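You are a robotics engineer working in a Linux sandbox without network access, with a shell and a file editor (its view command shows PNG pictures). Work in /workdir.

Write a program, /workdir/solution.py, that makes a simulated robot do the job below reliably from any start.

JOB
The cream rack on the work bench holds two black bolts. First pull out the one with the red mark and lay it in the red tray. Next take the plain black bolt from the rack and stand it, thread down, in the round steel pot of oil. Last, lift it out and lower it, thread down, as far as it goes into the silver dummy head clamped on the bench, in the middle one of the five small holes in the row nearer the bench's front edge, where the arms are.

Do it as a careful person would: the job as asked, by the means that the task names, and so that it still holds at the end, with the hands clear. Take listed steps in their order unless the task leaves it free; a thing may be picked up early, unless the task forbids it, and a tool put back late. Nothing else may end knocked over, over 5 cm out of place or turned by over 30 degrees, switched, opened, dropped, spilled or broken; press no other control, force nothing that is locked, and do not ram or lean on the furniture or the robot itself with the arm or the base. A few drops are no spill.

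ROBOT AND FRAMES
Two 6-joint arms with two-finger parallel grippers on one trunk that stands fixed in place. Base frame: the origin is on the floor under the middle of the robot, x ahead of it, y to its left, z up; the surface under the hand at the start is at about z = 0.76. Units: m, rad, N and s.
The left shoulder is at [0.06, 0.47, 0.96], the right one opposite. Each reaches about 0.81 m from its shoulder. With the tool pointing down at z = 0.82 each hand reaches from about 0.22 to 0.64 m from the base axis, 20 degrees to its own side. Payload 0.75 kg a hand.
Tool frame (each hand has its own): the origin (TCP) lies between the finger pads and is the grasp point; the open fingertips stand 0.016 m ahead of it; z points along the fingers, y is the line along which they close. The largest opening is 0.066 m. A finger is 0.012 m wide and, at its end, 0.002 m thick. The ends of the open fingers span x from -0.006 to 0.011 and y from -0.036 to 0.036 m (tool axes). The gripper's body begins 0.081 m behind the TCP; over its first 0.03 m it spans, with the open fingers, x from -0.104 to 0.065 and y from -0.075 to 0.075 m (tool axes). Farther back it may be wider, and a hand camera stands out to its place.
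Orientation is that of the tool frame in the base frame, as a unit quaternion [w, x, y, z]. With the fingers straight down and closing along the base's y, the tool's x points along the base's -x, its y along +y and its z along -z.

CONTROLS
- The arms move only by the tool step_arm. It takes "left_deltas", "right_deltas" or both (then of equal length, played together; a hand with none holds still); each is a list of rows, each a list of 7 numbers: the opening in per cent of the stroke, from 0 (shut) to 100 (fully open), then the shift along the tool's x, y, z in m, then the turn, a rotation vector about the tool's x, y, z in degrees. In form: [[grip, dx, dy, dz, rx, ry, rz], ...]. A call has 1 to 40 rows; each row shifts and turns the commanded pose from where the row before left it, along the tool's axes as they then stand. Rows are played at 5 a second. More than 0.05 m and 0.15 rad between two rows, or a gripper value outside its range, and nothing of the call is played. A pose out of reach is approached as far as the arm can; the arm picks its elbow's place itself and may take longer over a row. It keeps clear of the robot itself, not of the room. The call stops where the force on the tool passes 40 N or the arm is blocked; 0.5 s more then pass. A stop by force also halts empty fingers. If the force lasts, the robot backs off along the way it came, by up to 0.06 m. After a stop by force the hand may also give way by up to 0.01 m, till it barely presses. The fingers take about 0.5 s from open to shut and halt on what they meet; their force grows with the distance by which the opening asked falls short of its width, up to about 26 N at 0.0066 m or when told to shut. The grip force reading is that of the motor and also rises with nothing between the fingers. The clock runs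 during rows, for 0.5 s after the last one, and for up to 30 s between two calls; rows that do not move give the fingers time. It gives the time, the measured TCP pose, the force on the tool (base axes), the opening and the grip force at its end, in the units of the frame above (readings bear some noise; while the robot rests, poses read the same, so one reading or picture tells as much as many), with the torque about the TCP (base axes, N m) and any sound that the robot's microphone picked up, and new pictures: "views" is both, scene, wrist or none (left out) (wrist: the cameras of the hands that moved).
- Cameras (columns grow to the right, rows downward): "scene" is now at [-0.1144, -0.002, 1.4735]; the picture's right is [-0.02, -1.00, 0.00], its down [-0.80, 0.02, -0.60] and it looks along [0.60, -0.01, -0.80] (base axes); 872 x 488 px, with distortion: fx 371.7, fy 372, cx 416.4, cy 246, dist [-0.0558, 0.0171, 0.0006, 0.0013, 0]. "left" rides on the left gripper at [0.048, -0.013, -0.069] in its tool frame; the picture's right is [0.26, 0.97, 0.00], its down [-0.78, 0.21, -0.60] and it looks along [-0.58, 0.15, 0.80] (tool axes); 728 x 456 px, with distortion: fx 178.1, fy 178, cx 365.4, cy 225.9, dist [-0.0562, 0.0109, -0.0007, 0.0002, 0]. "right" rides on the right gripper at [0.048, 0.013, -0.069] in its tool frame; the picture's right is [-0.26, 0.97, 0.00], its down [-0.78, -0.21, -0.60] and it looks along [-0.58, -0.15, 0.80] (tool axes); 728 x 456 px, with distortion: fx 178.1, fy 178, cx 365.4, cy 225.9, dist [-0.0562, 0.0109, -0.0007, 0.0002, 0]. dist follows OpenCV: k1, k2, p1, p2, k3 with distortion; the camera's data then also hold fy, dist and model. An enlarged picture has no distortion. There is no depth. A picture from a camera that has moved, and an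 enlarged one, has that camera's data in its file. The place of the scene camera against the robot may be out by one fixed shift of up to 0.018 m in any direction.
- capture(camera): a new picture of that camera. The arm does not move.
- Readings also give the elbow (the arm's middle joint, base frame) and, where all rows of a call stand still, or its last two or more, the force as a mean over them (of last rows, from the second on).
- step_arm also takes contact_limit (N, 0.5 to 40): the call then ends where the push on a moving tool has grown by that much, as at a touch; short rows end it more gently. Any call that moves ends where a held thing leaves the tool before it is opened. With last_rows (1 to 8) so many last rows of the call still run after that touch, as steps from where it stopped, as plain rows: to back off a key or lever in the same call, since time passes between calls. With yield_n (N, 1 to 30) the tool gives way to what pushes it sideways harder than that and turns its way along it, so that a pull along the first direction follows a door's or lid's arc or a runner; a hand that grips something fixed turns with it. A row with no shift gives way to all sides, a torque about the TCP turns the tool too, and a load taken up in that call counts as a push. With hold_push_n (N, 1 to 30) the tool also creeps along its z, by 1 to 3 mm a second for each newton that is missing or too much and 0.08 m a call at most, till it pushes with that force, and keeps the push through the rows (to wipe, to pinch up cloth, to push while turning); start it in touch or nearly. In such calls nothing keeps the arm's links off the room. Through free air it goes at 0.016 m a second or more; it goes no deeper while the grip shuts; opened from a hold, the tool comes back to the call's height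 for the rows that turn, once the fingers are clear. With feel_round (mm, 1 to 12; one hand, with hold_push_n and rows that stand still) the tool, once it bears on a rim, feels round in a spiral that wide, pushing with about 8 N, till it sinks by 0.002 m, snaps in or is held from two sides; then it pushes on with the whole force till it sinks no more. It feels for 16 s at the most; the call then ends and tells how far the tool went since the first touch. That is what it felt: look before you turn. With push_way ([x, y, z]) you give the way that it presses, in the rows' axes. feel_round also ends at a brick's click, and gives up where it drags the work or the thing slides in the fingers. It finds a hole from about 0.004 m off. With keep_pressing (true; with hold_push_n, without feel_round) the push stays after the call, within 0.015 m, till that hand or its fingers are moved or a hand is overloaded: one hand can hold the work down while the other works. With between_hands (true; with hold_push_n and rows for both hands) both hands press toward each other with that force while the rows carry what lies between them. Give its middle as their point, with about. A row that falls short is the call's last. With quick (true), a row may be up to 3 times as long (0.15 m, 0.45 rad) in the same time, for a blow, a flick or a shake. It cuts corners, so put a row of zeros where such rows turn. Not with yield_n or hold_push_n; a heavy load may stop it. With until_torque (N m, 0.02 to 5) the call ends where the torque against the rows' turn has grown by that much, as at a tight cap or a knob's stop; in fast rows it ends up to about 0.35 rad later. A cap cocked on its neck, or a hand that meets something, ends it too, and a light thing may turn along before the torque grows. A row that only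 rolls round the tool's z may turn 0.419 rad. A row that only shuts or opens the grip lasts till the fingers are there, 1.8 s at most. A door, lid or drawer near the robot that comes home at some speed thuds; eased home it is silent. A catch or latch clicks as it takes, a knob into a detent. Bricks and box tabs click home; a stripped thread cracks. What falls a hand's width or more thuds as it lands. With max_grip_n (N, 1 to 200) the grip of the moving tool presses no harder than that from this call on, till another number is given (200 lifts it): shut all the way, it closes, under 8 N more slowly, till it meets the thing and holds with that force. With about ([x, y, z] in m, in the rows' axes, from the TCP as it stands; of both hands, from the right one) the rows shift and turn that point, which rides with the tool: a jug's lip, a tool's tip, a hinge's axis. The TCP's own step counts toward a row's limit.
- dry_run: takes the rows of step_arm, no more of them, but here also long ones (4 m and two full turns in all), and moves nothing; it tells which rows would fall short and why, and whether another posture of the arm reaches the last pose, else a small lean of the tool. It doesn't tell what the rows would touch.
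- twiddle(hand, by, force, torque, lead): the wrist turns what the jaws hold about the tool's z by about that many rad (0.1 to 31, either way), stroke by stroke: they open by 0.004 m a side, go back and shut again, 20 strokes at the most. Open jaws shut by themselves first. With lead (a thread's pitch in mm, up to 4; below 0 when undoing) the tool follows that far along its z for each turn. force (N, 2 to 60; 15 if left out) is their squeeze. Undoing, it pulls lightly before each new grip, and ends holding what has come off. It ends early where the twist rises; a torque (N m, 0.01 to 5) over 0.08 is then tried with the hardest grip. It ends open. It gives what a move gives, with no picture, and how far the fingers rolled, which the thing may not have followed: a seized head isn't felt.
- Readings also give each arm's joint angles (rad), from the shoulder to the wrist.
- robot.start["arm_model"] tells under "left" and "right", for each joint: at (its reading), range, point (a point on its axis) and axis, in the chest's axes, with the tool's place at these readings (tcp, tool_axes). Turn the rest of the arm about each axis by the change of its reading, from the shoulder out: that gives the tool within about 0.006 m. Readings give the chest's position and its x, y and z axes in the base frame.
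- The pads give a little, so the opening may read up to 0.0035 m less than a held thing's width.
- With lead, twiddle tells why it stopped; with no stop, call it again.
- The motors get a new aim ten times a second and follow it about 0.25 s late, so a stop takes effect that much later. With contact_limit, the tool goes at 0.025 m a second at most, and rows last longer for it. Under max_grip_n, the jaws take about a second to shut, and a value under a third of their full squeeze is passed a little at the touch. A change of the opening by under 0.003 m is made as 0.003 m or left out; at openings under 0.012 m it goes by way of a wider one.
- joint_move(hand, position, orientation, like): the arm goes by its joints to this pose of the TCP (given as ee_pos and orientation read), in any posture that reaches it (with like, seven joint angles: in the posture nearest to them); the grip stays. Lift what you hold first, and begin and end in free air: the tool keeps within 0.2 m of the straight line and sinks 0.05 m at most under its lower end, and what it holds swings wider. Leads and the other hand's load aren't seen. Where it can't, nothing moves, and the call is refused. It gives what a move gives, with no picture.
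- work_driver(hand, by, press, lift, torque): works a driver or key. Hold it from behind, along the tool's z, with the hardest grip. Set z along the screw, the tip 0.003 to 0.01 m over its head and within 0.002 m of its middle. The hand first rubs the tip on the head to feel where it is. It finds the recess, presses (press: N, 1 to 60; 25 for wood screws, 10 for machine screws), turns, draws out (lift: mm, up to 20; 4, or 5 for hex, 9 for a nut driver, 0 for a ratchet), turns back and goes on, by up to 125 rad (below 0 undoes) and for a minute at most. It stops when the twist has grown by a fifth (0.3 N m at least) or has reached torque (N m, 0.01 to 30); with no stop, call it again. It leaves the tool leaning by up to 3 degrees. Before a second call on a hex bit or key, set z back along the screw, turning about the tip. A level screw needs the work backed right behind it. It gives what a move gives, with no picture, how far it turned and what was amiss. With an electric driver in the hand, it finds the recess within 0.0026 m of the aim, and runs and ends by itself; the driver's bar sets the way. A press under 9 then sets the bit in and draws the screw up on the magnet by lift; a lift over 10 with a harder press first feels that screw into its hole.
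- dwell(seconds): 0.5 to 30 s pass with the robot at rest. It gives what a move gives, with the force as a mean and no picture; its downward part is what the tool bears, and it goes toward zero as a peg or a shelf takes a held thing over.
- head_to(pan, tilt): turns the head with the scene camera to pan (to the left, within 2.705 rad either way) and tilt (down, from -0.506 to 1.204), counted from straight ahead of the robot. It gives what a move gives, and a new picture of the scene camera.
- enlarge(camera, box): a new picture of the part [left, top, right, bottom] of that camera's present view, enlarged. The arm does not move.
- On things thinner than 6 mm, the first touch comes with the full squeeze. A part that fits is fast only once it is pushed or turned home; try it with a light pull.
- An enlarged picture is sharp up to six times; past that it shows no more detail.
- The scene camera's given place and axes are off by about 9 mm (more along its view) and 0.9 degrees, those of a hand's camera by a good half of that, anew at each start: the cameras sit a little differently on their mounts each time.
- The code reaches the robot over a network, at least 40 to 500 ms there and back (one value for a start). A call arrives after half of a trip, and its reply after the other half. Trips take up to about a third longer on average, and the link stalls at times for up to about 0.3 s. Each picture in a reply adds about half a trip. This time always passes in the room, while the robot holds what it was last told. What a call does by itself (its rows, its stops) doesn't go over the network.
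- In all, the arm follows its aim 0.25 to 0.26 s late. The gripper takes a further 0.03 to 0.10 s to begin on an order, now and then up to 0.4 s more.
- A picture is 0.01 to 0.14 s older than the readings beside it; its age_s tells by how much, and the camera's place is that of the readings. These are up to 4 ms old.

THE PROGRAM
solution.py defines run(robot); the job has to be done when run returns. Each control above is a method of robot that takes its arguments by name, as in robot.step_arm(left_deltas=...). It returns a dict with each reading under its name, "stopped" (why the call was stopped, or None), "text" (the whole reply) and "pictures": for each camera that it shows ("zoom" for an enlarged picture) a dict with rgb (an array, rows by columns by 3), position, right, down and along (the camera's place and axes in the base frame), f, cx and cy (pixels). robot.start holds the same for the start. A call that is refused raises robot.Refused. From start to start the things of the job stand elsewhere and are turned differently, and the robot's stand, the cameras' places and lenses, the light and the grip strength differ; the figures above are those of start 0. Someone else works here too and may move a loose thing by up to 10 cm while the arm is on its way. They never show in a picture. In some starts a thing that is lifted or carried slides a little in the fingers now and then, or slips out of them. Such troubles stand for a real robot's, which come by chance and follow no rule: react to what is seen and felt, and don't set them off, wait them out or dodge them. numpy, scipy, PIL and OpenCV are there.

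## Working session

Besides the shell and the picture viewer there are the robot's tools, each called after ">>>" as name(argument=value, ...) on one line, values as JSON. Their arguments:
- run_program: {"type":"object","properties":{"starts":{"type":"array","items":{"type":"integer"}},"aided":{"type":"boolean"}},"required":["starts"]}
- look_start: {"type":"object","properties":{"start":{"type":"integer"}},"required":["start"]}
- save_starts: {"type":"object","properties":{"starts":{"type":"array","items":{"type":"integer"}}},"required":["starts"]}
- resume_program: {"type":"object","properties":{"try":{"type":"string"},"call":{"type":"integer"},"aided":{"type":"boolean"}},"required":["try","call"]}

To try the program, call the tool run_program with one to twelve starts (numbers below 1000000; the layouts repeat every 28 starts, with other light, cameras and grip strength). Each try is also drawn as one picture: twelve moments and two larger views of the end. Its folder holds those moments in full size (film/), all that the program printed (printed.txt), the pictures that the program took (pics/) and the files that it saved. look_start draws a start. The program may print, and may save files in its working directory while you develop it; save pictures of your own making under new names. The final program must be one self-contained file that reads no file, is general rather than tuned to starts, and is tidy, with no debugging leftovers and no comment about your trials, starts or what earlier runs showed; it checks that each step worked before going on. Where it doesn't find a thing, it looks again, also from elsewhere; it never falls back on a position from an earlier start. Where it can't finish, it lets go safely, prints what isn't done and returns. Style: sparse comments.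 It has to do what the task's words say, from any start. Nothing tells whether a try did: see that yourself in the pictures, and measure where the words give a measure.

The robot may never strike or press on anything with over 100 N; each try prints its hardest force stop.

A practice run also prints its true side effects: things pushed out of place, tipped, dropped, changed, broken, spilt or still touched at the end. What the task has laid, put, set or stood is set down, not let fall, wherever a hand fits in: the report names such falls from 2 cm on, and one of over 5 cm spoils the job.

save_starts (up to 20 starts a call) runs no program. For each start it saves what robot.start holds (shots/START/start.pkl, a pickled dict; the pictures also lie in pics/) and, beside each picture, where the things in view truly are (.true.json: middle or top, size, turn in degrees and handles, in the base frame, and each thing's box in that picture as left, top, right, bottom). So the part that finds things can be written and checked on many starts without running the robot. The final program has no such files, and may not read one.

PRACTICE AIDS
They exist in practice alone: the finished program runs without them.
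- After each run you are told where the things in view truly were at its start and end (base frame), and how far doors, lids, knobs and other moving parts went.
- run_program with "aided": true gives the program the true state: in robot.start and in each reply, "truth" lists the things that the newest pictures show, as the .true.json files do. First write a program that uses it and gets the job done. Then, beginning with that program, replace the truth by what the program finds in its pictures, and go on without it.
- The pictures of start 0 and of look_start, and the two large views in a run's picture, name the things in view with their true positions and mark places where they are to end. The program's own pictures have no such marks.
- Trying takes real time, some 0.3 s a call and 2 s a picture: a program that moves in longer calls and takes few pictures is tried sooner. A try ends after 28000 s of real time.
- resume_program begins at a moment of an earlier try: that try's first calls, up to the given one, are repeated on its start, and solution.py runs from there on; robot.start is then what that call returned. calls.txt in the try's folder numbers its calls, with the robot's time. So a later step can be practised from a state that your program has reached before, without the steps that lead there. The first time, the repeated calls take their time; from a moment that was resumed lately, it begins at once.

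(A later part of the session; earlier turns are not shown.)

```bash
cd /workdir && cat src/f_job.py
```

```text
# ---------------------------------------------------------------- handling bolts

class Handler(Cell):
    """Finds, picks up, hands over and carries bolts."""

    # Cost, height over the tip, slant, and how far ahead of the TCP the bolt is.
    GRIPS = [(cost, grip_of(height, slant * DEG, ahead)) for cost, height, slant, ahead in (
        (0, 0.064, 30, 0.003), (0, 0.08, 30, 0.002), (0, 0.095, 35, 0.002), (0.5, 0.103, 35, 0.002),
        (1, 0.108, 35, 0.004), (0.5, 0.066, 45, 0.002), (0.5, 0.085, 50, 0.002), (1.5, 0.1, 50, 0.004),
        (1.5, 0.07, 25, 0.007), (2, 0.11, 35, 0.008), (3, 0.11, 22, 0.007))]
    TIP_GRIPS = [(cost + 2 * (height < 0.05), grip_of(height, slant * DEG, 0.012))
                 for height in (0.035, 0.06, 0.085, 0.11) for cost, slant in ((0, 30), (1, 10), (8, -15), (8, -40))]
    HANDOVER_COST, ASIDE_COST = 5.0, 30.0
    # Spreads for measure_bolt.
    HELD = (0.003, 0.0008, 0.006, 6 * DEG, 0.6 * DEG)
    DIPPED = (0.003, 0.0008, 0.0007, 6 * DEG, 0.6 * DEG)
    RESTING = (0.002, 0.002, 0.0006, 1.5 * DEG, 1.5 * DEG)
    ROLLED = (0.001, 0.025, 0.006, DEG, 12 * DEG)
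    STOOD = (0.003, 0.003, 0.0006, 3 * DEG, 3 * DEG)
    SUNK = (0.0005, 0.0005, 0.01, 0.5 * DEG, 0.5 * DEG)
    ADRIFT = (0.008, 0.008, 0.008, 8 * DEG, 8 * DEG)

    def screened(self, view, spare):
        dark = [part for bolt in self.bolts.values() if bolt is not spare for part in bolt.boxes()]
        if spare.lost:  # the fence beyond the bench's end looks like bolts
            dark.append(box(self.cal.place('rack'), (-1, -2, BENCH - RACK_TOP - 0.01), (1, -0.19, BENCH - RACK_TOP)))
        return view.screen(self.furniture(0), dark)

    def sight_of(self, point):
        return self.aimed('scene').eye, point

    def scene_views(self, points):
        """Views of the points as things stand, then with the arms aside and the head turned."""
        yield self.look('scene', points, 0.03)
        for arm in self.arms.values():
            self.park(arm)
        for pan in (0.3, -0.3, 0.0):
            self.turn_head(pan, 0.85)
            yield self.look('scene', points, 0.03)

    def outlooks(self, points):
        return itertools.chain(self.scene_views(points), self.hand_views(points, 0.26, 0.03))

    def tour(self, first):
        """Views of the bench from the hands, part by part, beginning at that place."""
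        places = sorted(lattice((0.33, -0.3, BENCH), (0.6, 0.3, BENCH), 0.31), key=lambda p: np.linalg.norm(p - first))
        for p in (first, *places):
            yield from itertools.islice(self.hand_views(p, 0.24, 0.22), 1)

    def hand_views(self, points, distance, margin):
        """Views of the points from each free hand, the nearer one first."""
        point = np.reshape(points, (-1, 3)).mean(0)
        for arm in sorted(self.arms.values(), key=lambda arm: np.linalg.norm(SHOULDER[arm.hand] - point)):
            poses = [backed(pointing(point, bearing(arm.hand, point), pitch * DEG), distance + more)
                     for more in (0, 0.05, 0.1) for pitch in (80, 65, 50)]
            q = next((q for T in poses for q in postures(arm.hand, T)
                      if strain(q) < 2 and self.room(arm.hand, q) > 0.04), None)
            if not arm.held and q is not None:
                arm.grip(STROKE)
                self.travel(arm, q)
                self.call('dwell', seconds=0.5)
                view = self.look(arm.hand, points, margin)
                self.park(arm)
                yield view

    def search(self, bolt):
        """Find a bolt that has fallen or been moved."""
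        last = np.clip(bolt.ends.mean(0), (0.3, -0.45, BENCH), (0.7, 0.55, BENCH + 0.03))
        self.turn_head(0.0, 0.85)
        for points, views, fit in self.leads(bolt, last):
            views.append(self.screened(self.look('scene', points, 0.06), bolt))
            for view in self.hand_views(points, 0.17, 0.05):
                views.append(self.screened(view, bolt))
                pose = fit(views)
                if pose is not None:
                    bolt.rest, bolt.lost, bolt.either_way = settled(pose, view.eye, self.furniture(0)), False, True
                    return
        raise Trouble(f'the {bolt.name} bolt is not in sight')

    def leads(self, bolt, last):
        """Places where a lost bolt may be, each with the views so far and the way to fit it to them."""
        if np.linalg.norm(last[:2] - self.pot[:2, 3]) < 0.08:
            mouth = apply(self.pot, lattice((-0.04, -0.04, 0), (0.04, 0.04, 0.02), 1))
            yield mouth, [], lambda views: fit_leaning(views, self.pot)
        boxes = self.furniture(0)
        scene = (self.look('scene', p, 0.22).keep_changes(self.bare_bench) for p in (last, None))
        for view in itertools.chain(scene, self.tour(last)):
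            rough = spot_bolt(self.screened(view, bolt), boxes)
            if rough is not None:
                ends, so_far = apply(rough, BOLT_ENDS), [] if view.camera == 'scene' else [view]
                yield ends, so_far, lambda views: triangulate_bolt(views, view.eye, ends, boxes)

    def views_of(self, bolt, *hands):
        self.call('dwell', seconds=0.5)
        if bolt.holder:
            bolt.holder.check_load()
        return [self.screened(self.look(camera, bolt.ends, 0.035), bolt) for camera in ('scene', *hands)]

    def measure(self, bolt, views, spread):
        """Correct what is known of the bolt's pose. Tells whether the views show it."""
        pose, merit = measure_bolt(views, bolt.pose, spread)
        reverse = False
        if bolt.either_way:
            turned, rival = measure_bolt(views, bolt.pose @ END_FOR_END, spread)
            reverse = turned is not None and rival > merit + 1.5
            bolt.either_way = pose is None or abs(rival - merit) < 3
            pose = turned if reverse else pose
        if pose is not None and bolt.holder:
            bolt.in_hand = inverse(bolt.holder.tool) @ pose
        elif pose is not None:
            bolt.rest = settled(pose, views[-1].eye, self.furniture(0))
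        if reverse:
            raise Trouble(f'the {bolt.name} bolt is the other way round')
        return pose is not None

    def sighted(self, bolt, spread=RESTING, *hands):
        """Measure a resting bolt, with more views while its place is hidden. If it is not there, it is lost."""
        views, more = self.views_of(bolt, *hands), self.outlooks(bolt.ends)
        while not self.measure(bolt, views, spread):
            view = next(more, None) if sum(map(bolt.shown_in, views)) < 32 else None
            if view is None:
                bolt.lost, bolt.snug = True, False
                return False
            views.append(self.screened(view, bolt))
        return True

    def rated_grips(self, bolt, goal, grips):
        """For each hand the grips, each with the cost of getting from it to the goal."""
        boxes = self.obstacles(None, bolt)

        def direct(grips):
            return {hand: [best_stance(hand, [grip], goal, boxes, 0.09) for grip in grips] for hand in HANDS}

        def indirect(hand, grip):
            onward = [s.cost for s in takers[OTHER[hand]] if s and room_between(grip, s.in_hand) > 0.004]
            return self.HANDOVER_COST + min(onward, default=self.ASIDE_COST)

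        takers = direct(self.GRIPS)
        stances = takers if grips is self.GRIPS else direct(grips)
        return {hand: [(min(stance.cost if stance else np.inf, cost + indirect(hand, grip)), grip)
                       for (cost, grip), stance in zip(grips, stances[hand])] for hand in HANDS}

    def way_out(self, bolt):
        """The shift that frees a resting bolt: upwards, and away from what its lower end leans against."""
        axis, lower = bolt.pose[:3, 2], min(bolt.ends, key=lambda end: end[2])
        on_head = (np.abs(apply(inverse(self.cal.place('head')), lower)[:2]) < (0.1, 0.23)).all()
        rise = max((HEAD_TOP if on_head else RACK_TOP) + 0.028 - lower[2], 0.03)
        return rise * (UP + 0.5 * axis[2] * axis * [1, 1, 0])

    def seize(self, bolt, stance):
        """Look at the bolt from close by, bring the fingers round it and shut them."""
        arm = self.arms[stance.hand]
        arm.grip(stance.opening)
        self.go(arm, backed(stance.tool), stance.q)
        expected, spread = bolt.pose, self.HELD if bolt.holder else self.RESTING if bolt.snug else self.ADRIFT
        if not self.measure(bolt, self.views_of(bolt, arm.hand), spread):
            bolt.lost, bolt.snug = not bolt.holder, False
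            raise Trouble(f'the {bolt.name} bolt is not where it was')
        T = refit(stance.tool, stance.in_hand, bolt.pose)
        hand = hand_points(arm.hand, round(1000 * stance.opening))
        planned, room = (clearance(apply(pose, hand), self.furniture(0)) for pose in (stance.tool, T))
        if np.linalg.norm(gap(stance.tool, T) * [1, 1, 1, 0.1, 0.1, 0.1]) > 0.012 or room < min(planned, 0) - 0.002:
            raise Trouble(f'the {bolt.name} bolt is {np.linalg.norm(gap(expected, bolt.pose)[:3]):.3f} m off its place')
        for tolerance in (0.002, 0.003, 0.006):
            if arm.ease(backed(T, 0.04), backed(T, 0.03)) or arm.glide(T):
                raise Trouble(f'the {arm.hand} hand was stopped before the {bolt.name} bolt')
            if np.linalg.norm(gap(T, arm.tool)[:3] * [1, 1, 0.7]) < tolerance:
                break
            arm.glide(backed(T, 0.04))
        else:
            raise Trouble(f'the {arm.hand} hand does not get to the {bolt.name} bolt')
        self.clamp(bolt, arm)

    def clamp(self, bolt, arm):
        pose = bolt.pose
        arm.grip(0)
        if not 0.006 < arm.width < 0.0125:
            self.withdraw(arm)
            raise Trouble(f'the {arm.hand} hand did not close on the shank of the {bolt.name} bolt')
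        if bolt.holder:
            self.release(bolt)
        tip, axis = (inverse(arm.tool) @ pose)[:3, [3, 2]].T
        bolt.in_hand = frame(tip * [1, 0, 1], turn([0, np.arctan2(axis[0], axis[2]), 0]))
        bolt.holder, arm.held = arm, bolt
        bolt.snug = bolt.set_down = False

    def release(self, bolt, opening=OPENING):
        arm = bolt.holder
        bolt.let_go()
        bolt.set_down = True
        arm.grip(opening)

    def withdraw(self, arm, opening=OPENING):
        if arm.opening < opening:
            arm.grip(opening)
        arm.glide(backed(arm.tool))

    def pick_up(self, bolt, goal):
        """Take a resting bolt: well within the fingers if there is room, else by their tips, brushing its floor."""
        manners = (self.GRIPS, OPENING, 0), (self.TIP_GRIPS, 0.02, 0.002), (self.TIP_GRIPS, 0.017, 0.005)
        for grips, opening, brush in manners:
            source = Goal([(0, bolt.pose)], self.way_out(bolt), opening, self.sight_of(bolt.ends.mean(0)))
            boxes = [(shifted(T, -brush * UP), half) for T, half in self.obstacles(None, bolt)]
            rated = self.rated_grips(bolt, goal, grips)
            stances = [best_stance(hand, rated[hand], source, boxes) for hand in HANDS]
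            stance = min(filter(None, stances), key=lambda s: s.cost, default=None)
            if stance:
                break
        else:
            raise Trouble(f'no hand can get at the {bolt.name} bolt')
        self.park(self.arms[OTHER[stance.hand]])
        self.seize(bolt, stance)
        if bolt.holder.glide(shifted(bolt.holder.tool, source.lift), step=0.008):
            raise Trouble(f'the {bolt.name} bolt does not come free')

    def hand_over(self, bolt, goal):
        giver, taker = bolt.holder, self.arms[OTHER[bolt.holder.hand]]
        across = flat(np.sign(SHOULDER[taker.hand][1]) * 80 * DEG)
        grips = [(cost, grip) for cost, grip in self.rated_grips(bolt, goal, self.GRIPS)[taker.hand]
                 if cost < self.ASIDE_COST and room_between(bolt.in_hand, grip) > 0]
        boxes, plans = self.obstacles(None, bolt), []
        for x, y in ((0.38, 0), (0.36, 0.06), (0.36, -0.06)):
            place = [(0, frame((x, y, POT_RIM + 0.06)))]
            facing = Goal(place, 0 * UP, taste=lambda T: -30 * unit(T[:3, 2] * [1, 1, 0]) @ across)
            offer = best_stance(giver.hand, [(0, bolt.in_hand)], facing, boxes)
            giver_boxes = offer and arm_boxes(giver.hand, links(giver.hand, offer.q), giver.width)
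            take = offer and best_stance(taker.hand, grips, Goal(place, 0 * UP), boxes + giver_boxes)
            if take:
                plans.append((offer.cost + take.cost, offer, take))
        if not plans:
            return self.set_aside(bolt)
        _, offer, take = min(plans, key=lambda plan: plan[0])
        self.park(taker)
        self.go(giver, offer.tool, offer.q)
        self.check_hold(bolt)
        self.seize(bolt, take._replace(tool=refit(take.tool, take.in_hand, bolt.pose)))
        self.withdraw(giver)
        self.park(giver)

    def set_aside(self, bolt):
        """Lay the held bolt on a free part of the bench."""
        arm, boxes = bolt.holder, self.obstacles(None, bolt)
        places = lattice((0.29, -0.35, BENCH), (0.37, 0.35, BENCH), 0.1)
        spots = [lying(p, flat(way * DEG)) for p in places for way in range(0, 360, 60)]
        rooms = [clearance(apply(T, BOLT_POINTS), boxes[1:]) for T in spots]
        poses = [(100 * max(0.05 - room, 0) + 500 * rise, shifted(T, rise * UP))
                 for T, room in zip(spots, rooms) if room > 0.02 for rise in (0.006, 0.013)]
        stance = best_stance(arm.hand, [(0, bolt.in_hand)], Goal(poses, 0.05 * UP, 0.018), boxes)
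        if stance is None:
            raise Trouble(f'there is no place to lay the {bolt.name} bolt aside')
        self.park(self.arms[OTHER[arm.hand]])
        self.go(arm, shifted(stance.tool, 0.05 * UP), stance.q)
        self.lower(bolt, stance.tool)
        bolt.rest = lying(np.r_[bolt.ends.mean(0)[:2], BENCH], bolt.pose[:3, 2])

    def check_hold(self, bolt, spread=HELD):
        views = self.views_of(bolt, bolt.holder.hand)
        if bolt.shown_in(views[0]) < 4:  # one view alone can miss a slide in the fingers
            views += [self.screened(view, bolt) for view in self.hand_views(bolt.ends, 0.26, 0.03)]
        if not self.measure(bolt, views, spread):
            raise Trouble(f'the {bolt.name} bolt does not show in the {bolt.holder.hand} hand')

    def carry(self, bolt, goal_now, look_again):
        """Bring the bolt over its goal, and see both from there. Gives the tool's pose at the goal."""
        for _ in range(6):
            goal = goal_now()
            if not bolt.holder:
                self.pick_up(bolt, goal)
            arm = bolt.holder
            stance = best_stance(arm.hand, [(0, bolt.in_hand)], goal, self.obstacles(None, bolt))
            if stance is None:
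                self.hand_over(bolt, goal)
                continue
            self.park(self.arms[OTHER[arm.hand]])
            self.go(arm, shifted(stance.tool, goal.lift), stance.q)
            above = arm.q
            look_again()
            if np.abs(arm.q - above).max() > 0.05:  # the arm had to clear the view
                self.travel(arm, above)
            self.check_hold(bolt)
            planned = stance.tool @ stance.in_hand
            pose = min((pose for _, pose in goal_now().poses), key=lambda p: np.linalg.norm(p[:3, 3] - planned[:3, 3]))
            T = refit(stance.tool, bolt.in_hand, pose)
            if np.linalg.norm(gap(stance.tool, T) * [1, 1, 1, 0.1, 0.1, 0.1]) < 0.008:
                return T
        raise Trouble(f'the {bolt.name} bolt cannot be brought to its place')

    def steady(self, bolt, T, tolerance):
        """Bring the held bolt down to where it is with the tool at T, its ends within the tolerance."""
        arm = bolt.holder
        ends = apply(bolt.in_hand, [(0, 0, 0), 0.07 * UP])
        for _ in range(6):
            if arm.ease(T, shifted(T, -0.012 * UP)):
                raise Trouble(f'the {arm.hand} arm was stopped')
            miss = apply(arm.tool, ends) - apply(T, ends)
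            if np.linalg.norm(miss * [1, 1, 0.3], axis=1).max() < tolerance:
                break

    def lower(self, bolt, T):
        """Lay the bolt down with the tool at T, and leave it."""
        arm = bolt.holder
        self.steady(bolt, shifted(T, 0.04 * UP), 0.0025)
        if arm.glide(T, step=0.008) or np.linalg.norm(arm.tool[:3, 3] - T[:3, 3]) > 0.006:
            raise Trouble(f'the {bolt.name} bolt does not go down to its place')
        self.release(bolt, 0.018)
        self.withdraw(arm, 0.018)
        arm.glide(shifted(arm.tool, 0.04 * UP))


# ---------------------------------------------------------------- the job

class Job(Handler):

    ATTEMPTS = 10

    def prepare(self):
        for arm in self.arms.values():
            arm.anchor(arm.q)
            self.park(arm)
        self.cal, self.bolts = Calibration(), {}
        self.survey()
        for arm in self.arms.values():
            self.calibrate(arm)
            self.park(arm)
        self.bare_bench = self.turn_head(0.0, 0.85)
        self.find_bolts()
        self.find('tray')
        self.find('pot')

    def find_bolts(self):
        """Find the two bolts in the rack and tell them apart by the red band on one head."""
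        holes = apply(self.cal.place('rack'), HOLES['rack'][:, :3])
        tips = holes + (RACK_FLOOR - RACK_TOP) * UP
        for view in self.outlooks(np.vstack([holes, tips + BOLT_LENGTH * UP])):
            self.learn(view)
            found = []
            for _ in range(2):
                view.screen(self.fixtures(), [part for bolt in found for part in bolt.boxes()])
                evidence, sight = bolt_evidence(view, tips, np.tile(UP, (len(tips), 1)), 0.002)
                best = np.argmax(evidence - 0.25 * sight)
                if evidence[best] > max(0.4 * sight[best], 3):
                    found.append(Bolt('', frame(tips[best])))
            redness = [band_redness(view, bolt.pose) for bolt in found]
            if len(found) == 2 and max(redness) > 0.3 > min(redness):
                for bolt, red in zip(found, redness):
                    bolt.name, bolt.snug = 'red-marked' if red > 0.3 else 'plain', True
                    self.bolts[bolt.name] = bolt
                return
        raise Trouble('the rack does not show one red-marked and one plain bolt')

    def find(self, name):
        """Find the tray or the pot: first where it was last seen, then anywhere on the bench."""
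        last, finder = getattr(self, name), {'tray': find_tray, 'pot': find_pot}[name]
        place = np.array([0.35, 0, BENCH]) if last is None else last[:3, 3] - 0.02 * UP
        near = [] if last is None else [self.look('scene', place, 0.14)]
        wide = self.scene_views(lattice((0.2, -0.4, BENCH), (0.55, 0.45, BENCH), 1))
        for view in itertools.chain(near, wide, self.tour(place)):
            bolts = [part for bolt in self.bolts.values() for part in bolt.boxes()]
            found = finder(view.screen(self.fixtures(), bolts))
            if found is not None:
                return setattr(self, name, found)
        raise Trouble(f'the {name} is not in sight')

    def tray_goal(self):
        poses = [(abs(swerve) / 30 + 150 * (rise - 0.007),
                  self.tray @ frame((TRAY_FLOOR - TRAY_RIM + rise) * UP, turn((swerve + end) * DEG * UP))
                  @ frame((-0.073, 0, 0), turn([0, 84 * DEG, 0])))
                 for swerve in (-15, 0, 15) for end in (0, 180) for rise in (0.007, 0.013)]
        return Goal(poses, 0.05 * UP, 0.018, self.sight_of(self.tray[:3, 3]))

    def pot_goal(self):
        return Goal([(0, frame((*self.pot[:2, 3], POT_FLOOR)))], 0.09 * UP, sight=self.sight_of(self.pot[:3, 3]))

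    def hole(self):
        """The frame at the mouth of the middle hole in the head's front row."""
        head = self.cal.place('head')
        middles = [head @ frame((x, y, 0)) for x, y, _, radius in HOLES['head'] if y == 0 and radius < 0.01]
        return min(middles, key=lambda T: T[0, 3])

    def hole_goal(self):
        hole = self.hole()
        eye, mouth = self.sight_of(hole[:3, 3])
        view = unit((mouth - eye) * [1, 1, 0])
        poses = [(cost, hole @ frame(-depth * UP)) for cost, depth in ((0, 0.088), (2, 0.084))]
        return Goal(poses, 0.115 * UP, sight=(eye, mouth), taste=lambda T: 4 * (1 - abs(T[:3, 1] @ view)))

    def lay_in_tray(self):
        bolt = self.bolts['red-marked']
        T = self.carry(bolt, self.tray_goal, lambda: self.find('tray'))
        arm = bolt.holder
        self.lower(bolt, T)
        self.find('tray')
        way = self.tray[:3, 0] * np.sign(self.tray[:3, 0] @ bolt.pose[:3, 2])
        bolt.rest = lying(self.tray[:3, 3] + (TRAY_FLOOR - TRAY_RIM) * UP, way)
        self.confirm(bolt, self.in_tray, self.ROLLED, arm.hand)

    def in_tray(self, bolt):
        ends = apply(inverse(self.tray), bolt.ends)
        return (np.abs(ends[:, :2]) < TRAY_HALF + 0.003).all() and (ends[:, 2] < -0.015).all()

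    def confirm(self, bolt, test, spread, *hands):
        """See that the released bolt is where it should be."""
        if not self.sighted(bolt, spread, *hands):
            raise Trouble(f'the {bolt.name} bolt does not show where it was let go')
        if not test(bolt):
            raise Trouble(f'the {bolt.name} bolt did not stay in its place')

    def stand_in_pot(self):
        bolt = self.bolts['plain']
        T = self.carry(bolt, self.pot_goal, lambda: self.find('pot'))
        arm, upright = bolt.holder, frame((*self.pot[:2, 3], POT_FLOOR - 0.002))
        if arm.glide(shifted(T, 0.025 * UP), step=0.008):
            raise Trouble('the plain bolt does not go down into the pot')
        for _ in range(4):
            self.steady(bolt, shifted(T, 0.012 * UP), 0.0012)
            self.check_hold(bolt, self.DIPPED)
            T = refit(T, bolt.in_hand, upright)
            if bolt.lean < 1.2 * DEG:
                break
        if arm.glide(T, step=0.003, free=False) or bolt.pose[2, 3] > POT_FLOOR + 0.005:
            raise Trouble("the plain bolt does not reach the pot's floor")
        self.release(bolt, 0.017)  # the fingers stop the bolt if it rocks
        bolt.rest, bolt.set_down = frame((*bolt.pose[:2, 3], POT_FLOOR)), False
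        self.call('dwell', seconds=2)
        self.withdraw(arm)
        self.find('pot')
        self.confirm(bolt, self.in_pot, self.STOOD, arm.hand)
        bolt.snug = True

    def in_pot(self, bolt):
        tip = bolt.pose[:3, 3]
        return np.linalg.norm(tip[:2] - self.pot[:2, 3]) < POT_RADIUS + 0.005 and tip[2] < POT_FLOOR + 0.01

    def set_in_head(self):
        bolt = self.bolts['plain']
        T = self.carry(bolt, self.hole_goal, lambda: None)
        arm = bolt.holder

        def at(depth):
            return refit(T, bolt.in_hand, self.hole() @ frame(-depth * UP))

        def tip():
            return apply(inverse(self.hole()), bolt.pose[:3, 3])

        for _ in range(8):
            self.steady(bolt, at(-0.008), 0.0009)
            views = self.views_of(bolt, arm.hand)
            for view in views:
                self.learn(view)
            if not self.measure(bolt, views, self.HELD):
                raise Trouble('the plain bolt does not show over the hole')
            if np.linalg.norm(tip()[:2]) < 0.0012 and tip()[2] > 0.002:
                if not arm.glide(at(0.008), step=0.003, free=False) and tip()[2] < -0.004:
                    break
                arm.glide(at(-0.015))
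        else:
            raise Trouble('the plain bolt does not find the hole')
        room = clearance(apply(at(0.08), hand_points(arm.hand, round(1000 * OPENING))), self.fixtures())
        depth = min(0.08 + room - 0.002, HOLE_DEPTH)
        for stage in (0.04, 0.07, depth):
            if arm.glide(at(stage), step=0.005, free=False) or tip()[2] > 0.007 - stage:
                raise Trouble('the plain bolt sticks in the hole')
        self.release(bolt)
        self.call('dwell', seconds=1)
        self.withdraw(arm, 0.036)
        bolt.rest = self.hole() @ frame(-HOLE_DEPTH * UP)
        self.park(arm)
        self.confirm(bolt, self.in_hole, self.SUNK)

    def in_hole(self, bolt):
        top = apply(inverse(self.hole()), bolt.ends[1])
        return np.linalg.norm(top[:2]) < 0.005 and top[2] < BOLT_LENGTH - HOLE_DEPTH + 0.004

    def clear_hands(self):
        """Get both hands into free air, and the empty ones out of the way."""
        for arm in sorted(self.arms.values(), key=lambda arm: arm.held is not None):
            with contextlib.suppress(Trouble):
                if arm.held and arm.held.ends[:, 2].min() < HEAD_TOP + 0.01:
                    arm.glide(shifted(arm.tool, self.way_out(arm.held)), step=0.008)
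                elif not arm.held and clearance(arm.points(), self.obstacles(arm.hand)) < 0.015:
                    self.withdraw(arm)
            if not arm.held:
                self.park(arm)

    def recover(self):
        """Take stock after a mishap."""
        self.clear_hands()
        self.find('tray')
        self.find('pot')
        for bolt in self.bolts.values():
            if not bolt.holder and not bolt.lost:
                self.sighted(bolt)
        for bolt in self.bolts.values():
            if bolt.lost:
                self.search(bolt)

    def give_up(self):
        """Let go of what is held: on a free part of the bench, or else lowered where it is."""
        self.persist(self.clear_hands)
        for arm in self.arms.values():
            with contextlib.suppress(Trouble):
                if arm.held:
                    self.set_aside(arm.held)
            with contextlib.suppress(Trouble):
                while arm.held:
                    room = clearance(np.vstack([arm.points(), apply(arm.held.pose, BOLT_POINTS)]), self.furniture(0))
                    height = arm.tool[2, 3]
                    stopped = room < 0.004 or arm.glide(shifted(arm.tool, -room * UP), step=0.008)
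                    if stopped or arm.tool[2, 3] > height - 0.001:
                        break
            if arm.held:
                self.release(arm.held, 0.018)
        self.persist(self.clear_hands)

    def persist(self, step, name=None, in_place=None, fresh=True):
        """Try the step till it has worked. A bolt that fell into its place is left there only in the end."""
        for attempt in range(self.ATTEMPTS):
            try:
                if name and (attempt or not fresh):
                    self.recover()
                    bolt = self.bolts[name]
                    if not bolt.holder and in_place(bolt) and (bolt.set_down or attempt > 3):
                        return True
                step()
                return True
            except (Trouble, self.robot.Refused) as trouble:
                print(f'Trouble: {trouble}')
        return False
```

```bash
cd /workdir && cat src/d_cell.py src/g_run.py
```

```text
# ---------------------------------------------------------------- the cell

class Cell:
    """The robot with what it knows of the bench."""

    # Where the hands go to be calibrated: place from the head, swerve, pitch and roll in degrees.
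    SHOWS = ((-0.22, 0.08, 0.16, 0, 85, 0), (-0.25, 0.1, 0.14, 20, 75, 55), (-0.1, 0.0, 0.15, -15, 50, -40),
             (-0.22, -0.02, 0.13, 25, 30, 10), (-0.3, -0.19, 0.13, 35, 55, 0), (-0.26, 0.06, 0.18, -10, 80, -55),
             (-0.25, 0.17, 0.11, -10, 35, 0), (-0.18, 0.05, 0.15, 0, 60, 30), (-0.3, 0.12, 0.15, 10, 70, 0))

    def __init__(self, robot):
        self.robot = robot
        self.reply = robot.start
        self.cal = Calibration()
        self.arms = {hand: Arm(self, hand) for hand in HANDS}
        self.lens = {name: View(name, picture) for name, picture in robot.start['pictures'].items()}
        self.mount = {hand: inverse(forward(hand, arm.q)) @ self.lens[hand].reading for hand, arm in self.arms.items()}
        self.tray = self.pot = self.bare_bench = None
        self.bolts = {}

    def call(self, control, **arguments):
        self.reply = getattr(self.robot, control)(**arguments)
        for arm in self.arms.values():
            arm.read()
        return self.reply['stopped'] or ('out of reach' if 'out of reach' in self.reply['text'] else None)

    def joints(self, camera):
        return self.arms[camera].q if camera in self.arms else None

    def placed(self, view):
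        view.pose = self.cal.camera(view.camera, view.reading, self.joints(view.camera))
        return view

    def turn_head(self, pan, tilt):
        self.call('head_to', pan=pan, tilt=tilt)
        self.lens['scene'] = View('scene', self.reply['pictures']['scene'])
        return self.placed(self.lens['scene'])

    def aimed(self, camera):
        """The camera's lens at its present pose."""
        if camera in self.arms:
            self.lens[camera].reading = forward(camera, self.arms[camera].q) @ self.mount[camera]
        return self.placed(self.lens[camera])

    def look(self, camera, points=None, margin=0.02):
        """A new picture, enlarged round the points if they fill only a part of it."""
        picture = None
        if points is not None:
            lens = self.aimed(camera)
            points = np.reshape(points, (-1, 3))
            size = np.array(lens.grey.shape[::-1])
            pixels, pad = lens.project(points), margin * lens.scale(points)[:, None]
            low, high = np.clip((pixels - pad).min(0), 0, size), np.clip((pixels + pad).max(0), 0, size)
            half = size / 2 * max(((high - low) / size).max(), 1 / 6)
            if half[0] < 0.4 * size[0]:
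                middle = np.clip((low + high) / 2, half, size - half)
                corners = np.r_[middle - half, middle + half].round().astype(int).tolist()
                picture = self.robot.enlarge(camera=camera, box=corners)['pictures']['zoom']
        view = self.placed(View(camera, picture or self.robot.capture(camera=camera)['pictures'][camera]))
        view.arms = [part for arm in self.arms.values() for part in arm.boxes()]
        return view

    def learn(self, view):
        return self.cal.learn(view, self.joints(view.camera))

    # Obstacles

    def fixtures(self):
        head, rack = self.cal.place('head'), self.cal.place('rack')
        room = np.eye(4)
        return [box(room, (-1, -2, 0), (2, 2, BENCH)),
                box(room, (-0.5, -0.7, 0), (0.185, 0.7, 0.835)),
                *(box(frame(SHOULDER[hand]), (-0.085, -0.085, -0.2), (0.085, 0.085, 0.03)) for hand in HANDS),
                box(head, (-0.1, -0.245, -0.2), (0.12, 0.225, 0)),
                box(head, (-0.125, -0.25, -0.2), (-0.1, 0.25, -0.06)),
                box(head, (-0.125, -0.19, -0.2), (-0.085, -0.12, 0.014)),
                box(head, (-0.125, 0.15, -0.2), (-0.085, 0.25, 0.014)),
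                box(head, (-0.19, 0.235, -0.2), (0.2, 0.8, -0.095)),
                box(head, (-0.15, 0.255, -0.2), (0.2, 0.8, 0.185)),
                box(rack, (-0.125, -0.044, -0.1), (0.125, 0.044, 0)),
                box(rack, (-0.125, -0.21, -0.1), (0.16, -0.075, 0.014)),
                box(rack, (-0.105, -0.21, -0.1), (0.16, -0.092, 0.026)),
                box(rack, (0.02, -0.21, -0.1), (0.16, -0.075, 0.07))]

    def furniture(self, pad=0.006):
        """Boxes round the fixtures, the tray and the pot, whose walls are padded."""
        boxes = self.fixtures()
        if self.tray is not None:
            x, y = TRAY_HALF
            for spin, (a, b) in zip(AZIMUTHS[::9], ((x, y), (y, x)) * 2):
                wall = (a - pad / 2 - 0.001, -b - 1.5 * pad, -0.06), (a + 1.5 * pad + 0.001, b + 1.5 * pad, 0)
                boxes.append(box(self.tray @ spin, *wall))
            boxes.append(box(self.tray, (-x, -y, -0.1), (x, y, TRAY_FLOOR - TRAY_RIM)))
        if self.pot is not None:
            wall = (POT_RADIUS - 0.001 - 2 * pad, -0.011, -0.1), (POT_RADIUS + 0.001, 0.011, 0)
            boxes += [box(self.pot @ spin, *wall) for spin in AZIMUTHS[::3]]
        return boxes

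    def obstacles(self, hand=None, spare=None):
        """Boxes round all that this hand has to keep clear of; with no hand, the arms are left out."""
        boxes = self.furniture()
        for bolt in self.bolts.values():
            if bolt is not spare and not (bolt.holder and hand in (None, bolt.holder.hand)):
                boxes += bolt.boxes()
        return boxes + (self.arms[OTHER[hand]].boxes() if hand else [])

    def room(self, hand, q):
        return clearance(arm_points(hand, links(hand, q), STROKE), self.obstacles(hand))

    def travel(self, arm, goal):
        """Bring the arm to that posture, round what is in the way."""
        boxes = self.obstacles(arm.hand)
        for _ in range(3):
            stops = next(filter(None, (route(arm, goal, boxes, margin) for margin in (0.025, 0.015, 0.007))), None)
            if stops is None:
                raise Trouble(f'the {arm.hand} arm has no free way')
            stop = arm.follow(stops)
            if not stop and np.abs(arm.q - goal).max() < 5 * DEG:
                return arm.anchor(goal)
            if abs(arm.q[4]) < 8 * DEG:  # rows can stick where the wrist is straight
                arm.anchor(np.r_[arm.q[:4], 10 * DEG * np.sign(goal[4]), arm.q[5]])
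            elif stop:
                break
            else:
                arm.anchor(arm.q)
        raise Trouble(f'the {arm.hand} arm was stopped on its way')

    def go(self, arm, T, near):
        self.travel(arm, self.cal.joints_for(arm.hand, T, near))

    def park(self, arm):
        if np.abs(arm.q - parking(arm.hand)).max() > 0.05:
            self.travel(arm, parking(arm.hand))

    def calibrate(self, arm):
        """Show the hand's camera the holes from several sides."""
        side = np.sign(SHOULDER[arm.hand][1])
        head = self.cal.place('head')
        learnt = 0
        for x, y, z, swerve, pitch, roll in self.SHOWS:
            p = apply(head, (x, y if side > 0 else -y - 0.15, z))
            T = pointing(p, bearing(arm.hand, p) + side * swerve * DEG, pitch * DEG, side * roll * DEG)
            q = min(postures(arm.hand, T), key=strain, default=None)
            if q is not None and self.room(arm.hand, q) > 0.035:
                self.travel(arm, q)
                self.call('dwell', seconds=0.5)
                learnt += self.learn(self.look(arm.hand))
            if learnt == 7:
                break
        if learnt < 3:
            raise Trouble(f"the {arm.hand} hand's camera does not find the holes")

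    def survey(self):
        """Find the head and the rack with the scene camera."""
        for pan in (0.0, -0.25, 0.25):
            self.turn_head(pan, 0.85)
            views = [self.look('scene', [(0.42, y, 0.83), (0.8, y, 0.87)], 0.03) for y in (-0.25, 0.12)]
            found = {name: find_pattern(views, name, top) for name, top in (('head', HEAD_TOP), ('rack', RACK_TOP))}
            if all(found.values()):
                break
        else:
            raise Trouble('the dummy head or the rack is not in sight')
        for name, top in (('head', HEAD_TOP), ('rack', RACK_TOP)):
            x, y, yaw = found[name]
            self.cal.x[self.cal.PART[name]] = x, y, top, yaw
        if not self.learn(self.look('scene', self.cal.holes()[:, :3], 0.03)):
            raise Trouble('the holes of the head and the rack cannot be measured')


def run(robot):
    job = Job(robot)
    tray, head = (job.lay_in_tray, 'red-marked', job.in_tray), (job.set_in_head, 'plain', job.in_hole)
    steps = {'finding the things on the bench': (job.prepare,),
             'laying the red-marked bolt in the tray': tray,
             'standing the plain bolt in the oil': (job.stand_in_pot, 'plain', job.in_pot),
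             'lowering the plain bolt into the dummy head': head,
             'seeing the red-marked bolt still in the tray': (*tray, False),
             'seeing the plain bolt still in the dummy head': (*head, False)}
    for count, step in enumerate(steps.values()):
        if not job.persist(*step):
            job.give_up()
            print('Not done:', '; '.join(list(steps)[count:]))
            return
    print('Done')
```

```bash
cd /workdir && sed -n 1,140p src/b_see.py; cat tmp/t_h1.py; cat dev/go.sh
```

```text
# ---------------------------------------------------------------- finding things

def fit_patch(view, colour, level, outline, guesses, least_area):
    """Fit an outline to each patch of a colour on the bench. Gives the parameters of the best fit, or None.

    The outline gives, for parameters and rays, how far outside the thing each ray passes.
    """
    scale = view.scale(view.on_level([view.centre], level))[0]
    step = max(1, int(0.0015 * scale))
    bridge = int(0.02 * scale / step)
    rows, columns = np.mgrid[:colour.shape[0]:step, :colour.shape[1]:step]
    pixels = np.stack([columns, rows], -1)
    rays = view.rays(pixels).reshape(*rows.shape, 3)
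    points = view.on_level(pixels, level).reshape(rays.shape)
    seen = view.sees(points) & (np.abs(points - BENCH_MIDDLE) < BENCH_HALF).all(-1)
    coloured = cv2.morphologyEx(colour[::step, ::step].astype(np.uint8), cv2.MORPH_OPEN, np.ones((3, 3))) * seen
    count, labels = cv2.connectedComponents(cv2.dilate(coloured, np.ones((bridge, bridge), np.uint8)))
    labels *= coloured
    best, found = 0.7, None
    for label in range(1, count):
        inside = points[labels == label]
        area = len(inside) * (step / view.scale(inside[0])) ** 2
        if area < least_area:
            continue
        patch = cv2.fillConvexPoly(np.zeros(rows.shape), cv2.convexHull(pixels[labels == label] // step), 1)
        middle = inside.mean(0)
        near = seen & (np.linalg.norm(points - middle, axis=-1) < np.linalg.norm(inside - middle, axis=1).max() + 0.05)
        for guess in guesses(middle):
            for softness in (0.006, 0.0015):
                guess = least_squares(lambda v: expit(-outline(v, rays[near]) / softness) - patch[near], guess,
                                      x_scale='jac', max_nfev=20).x
            drawn, shown = outline(guess, rays[near]) < 0, patch[near] > 0
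            overlap = (drawn & shown).sum() / (drawn | shown).sum()
            if overlap > best and shown.sum() > 0.4 * (outline(guess, rays.reshape(-1, 3)) < 0).sum():
                best, found = overlap, guess
    return found


def crossing(view, rays, z):
    return view.eye[:2] + rays[:, :2] * (z - view.eye[2]) / np.minimum(rays[:, 2:], -0.02)


def find_tray(view):
    """The frame in the middle of the red tray's rim."""
    def outline(v, rays):
        spin = turn(v[2] * UP)[:2, :2]
        levels = [np.abs((crossing(view, rays, z) - v[:2]) @ spin) - TRAY_HALF + TRAY_DRAFT * (TRAY_RIM - z)
                  for z in np.linspace(BENCH, TRAY_RIM, 6)]
        return np.max(levels, axis=2).min(0)

    red, green, blue = view.tones.transpose(2, 0, 1)
    found = fit_patch(view, red - np.maximum(green, blue) > 0.35, BENCH + 0.02, outline,
                      lambda p: [(*p[:2], yaw * DEG) for yaw in (0, 60, 120)], 0.006)
    return None if found is None else frame((*found[:2], TRAY_RIM), turn(found[2] * UP))


def find_pot(view):
    """The frame in the middle of the pot's rim, from the part of the oil that shows inside it."""
    def outline(v, rays):
        return np.max([np.linalg.norm(crossing(view, rays, z) - v, axis=1) - radius
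                       for z, radius in ((OIL_LEVEL, OIL_RADIUS), (POT_RIM, POT_RADIUS))], axis=0)

    red, green, blue = view.tones.transpose(2, 0, 1)
    oil = (np.minimum(red, green) - blue > 0.2) & (green > -1) | (view.rgb[..., :2].min(2) > 245)
    found = fit_patch(view, oil, OIL_LEVEL + 0.01, outline,
                      lambda p: [crossing(view, unit([p - view.eye]), (OIL_LEVEL + POT_RIM) / 2)[0]], 0.0004)
    return None if found is None else frame((*found, POT_RIM))


# Places along a bolt at which its outline is tested, and its radius there.
STATIONS = np.r_[np.linspace(0.005, 0.122, 19), 0.131, 0.137]
GIRTH = np.interp(STATIONS, [0.038, 0.04, 0.108, 0.114, 0.128, 0.131, 0.134], [48, 44, 44, 48, 48, 93, 80]) / 1e4


def bolt_evidence(view, tips, axes, slack, by_length=False):
    """For each supposed bolt, how well the picture shows its outline, and how much of that is in sight.

    By length, a foreshortened bolt counts for less, as is fair where the axes differ widely.
    """
    middles = tips[:, None] + STATIONS[:, None] * axes[:, None]
    pixels = view.project(middles)
    slack = max(slack, 1.2 / np.median(view.scale(middles[:100, 10])))
    spokes = view.project(middles + 0.001 * unit(np.cross(axes, tips - view.eye))[:, None]) - pixels
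    inner, outer = (1000 * r[:, None] * spokes for r in (np.maximum(GIRTH - 1.3 * slack, 0), GIRTH + slack))
    sides = [view.step(pixels + s * inner, pixels + s * outer, STATIONS) for s in (-1, 1)]
    seen = view.sees(middles, pixels)
    steel = np.where(STATIONS > SHANK_LENGTH, 1, pick(view.steel, pixels))
    blank = expit((pick(view.tones, pixels)[..., 0] + 0.5) / 0.1) * np.exp(-(np.maximum(*sides) / 0.15) ** 2)
    edges = 0.4 * np.maximum(*sides) + 0.6 * np.minimum(*sides)
    evidence = ((steel * edges - 0.7 * np.maximum(blank, 0.5 - steel)) * seen).sum(1)
    sight = seen.sum(1)
    for end, way, radius in ((0, -1, 0.0037), (BOLT_LENGTH, 1, 0.0078)):
        point = tips + end * axes
        cosine = np.abs((unit(point - view.eye) * axes).sum(1, keepdims=True))
        stretch = way * axes / np.sqrt(np.maximum(1 - cosine ** 2, 0.04))
        inside, outside = (view.project(point + (radius * cosine + k * slack) * stretch)[:, None] for k in (-1.5, 1.5))
        seen = 2 * view.sees(point)
        evidence, sight = evidence + seen * view.step(inside, outside, np.array([end]))[:, 0], sight + seen
    sine = np.linalg.norm(np.cross(axes, unit(middles[:, 10] - view.eye)), axis=1)
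    weight = np.minimum(2 * sine, 1) * (1.4 * sine if by_length else np.minimum(2 * sine, 1))
    return weight * evidence, weight * sight


def fit_bolt(views, supposed, guesses, by_length=False):
    """Breed the guesses, in m, till they fit the pictures. Gives the best tip and axis, and the evidence for them.

    Supposed turns guesses into tips, axes and how unlikely they are.
    """
    random, first = np.random.default_rng(0), guesses
    for slack in np.maximum(np.geomspace(0.003, 0.0003, 30), 0.0007):
        tips, axes, odds = supposed(guesses)
        evidence, sight = np.sum([np.hstack([bolt_evidence(view, tips[k:k + 20000], axes[k:k + 20000], slack, by_length)
                                             for k in range(0, len(tips), 20000)]) for view in views], axis=0)
        best = np.argsort(odds + 0.15 * sight - evidence)[:100]
        a, b, c = guesses[best][random.integers(100, size=(3, 1500))]
        stride, jitter = random.uniform(0, 1, (2, 1500, 1)) ** 2
        young = a + stride * (b - c) + 2 * jitter * random.normal(0, slack, a.shape)
        young = np.where(random.uniform(size=a.shape) < 0.06, random.choice(first, len(a)), young)
        guesses = np.vstack([guesses[best], young])
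    best = best[:30]
    return tips[best].mean(0), unit(axes[best].mean(0)), evidence[best].mean(), sight[best].mean()


def measure_bolt(views, prior, spread):
    """The frame of a bolt that is near the prior one, or None, and the merit of the fit.

    The spread is that of the shift of its middle, in its own axes, and of its two leans.
    """
    lever = BOLT_LENGTH / 2
    spread = np.array(spread) * [1, 1, 1, lever, lever]

    def supposed(d):
        axes = unit(np.c_[d[:, 3:], np.full(len(d), lever)])
        odds = np.log1p((d / spread) ** 2 / 3).sum(1)
        return apply(prior, d[:, :3] + lever * (UP - axes)), axes @ prior[:3, :3].T, odds

    tip, axis, evidence, sight = fit_bolt(views, supposed, spread * np.random.default_rng(0).standard_t(4, (40000, 5)))
    measure_bolt.last = evidence, sight
    y = unit(prior[:3, 1] - axis * (prior[:3, 1] @ axis))
    pose = frame(tip, np.column_stack([np.cross(y, axis), y, axis]))
import sys,json; sys.path.insert(0,'/workdir/dev')
import wrap, core, numpy as np, pickle
from core import *
from wrap import mm, deg
from PIL import Image
from tracing import bs
def load(run,n):
    import glob
    f=glob.glob(f'/workdir/runs/{run}/pics/{n:03d}_*.png')[0]
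    d=json.load(open(f[:-4]+'.json')); d['rgb']=np.asarray(Image.open(f).convert('RGB')); return d
run,others=sys.argv[1],sys.argv[2:]
rep=wrap.Replay(run)
def check(self,bolt,spread=Handler.HELD):
    arm=bolt.holder; g0=bolt.in_hand.copy()
    views=self.views_of(bolt,arm.hand); print('prior',bs(bolt))
    out=[]
    for name,v in [('own',views[1])]+[(o,None) for o in others]:
        if v is None:
            r,n=name.split(':'); v=View(arm.hand,load(r,int(n))); v.pose=views[1].pose; v.arms=views[1].arms; v.screen([],[])
        bolt.in_hand=g0
        ok=self.measure(bolt,[v],spread); print(name,ok,np.round(measure_bolt.last,1),bs(bolt))
        im=v.rgb.copy()
        for G,c in ((g0,(0,255,0)),(bolt.in_hand,(0,255,255))):
            for p in v.project(apply(arm.tool@G,np.outer([0,0.04,0.129,0.142],UP))): cv2.circle(im,tuple(p.round().astype(int).tolist()),2,c,-1)
        m=cv2.resize((v.free[1:-1,1:-1]<0.01).astype(np.uint8),None,fx=4,fy=4,interpolation=0)[:im.shape[0],:im.shape[1]]>0; m=np.pad(m,[(0,im.shape[k]-m.shape[k]) for k in (0,1)]); im[m]=im[m]//2+np.uint8([0,0,90])
        out.append(im[:450,182:546])
    Image.fromarray(np.hstack(out)).save('/workdir/tmp/m.png'); sys.exit()
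Handler.check_hold=check
core.run(rep)
#!/bin/bash
# go.sh [RUN CALL]: write the dev stub
cd /workdir; bash dev/mk.sh
if [ -n "$1" ]; then R="wrap.Resume(robot,'$1',$2)"; else R=robot; fi
cat > solution.py <<F
import sys; sys.path.insert(0,'/workdir/dev')
import wrap, core, tracing
tracing.install()
def run(robot):
    core.run(wrap.Proxy($R))
F
```

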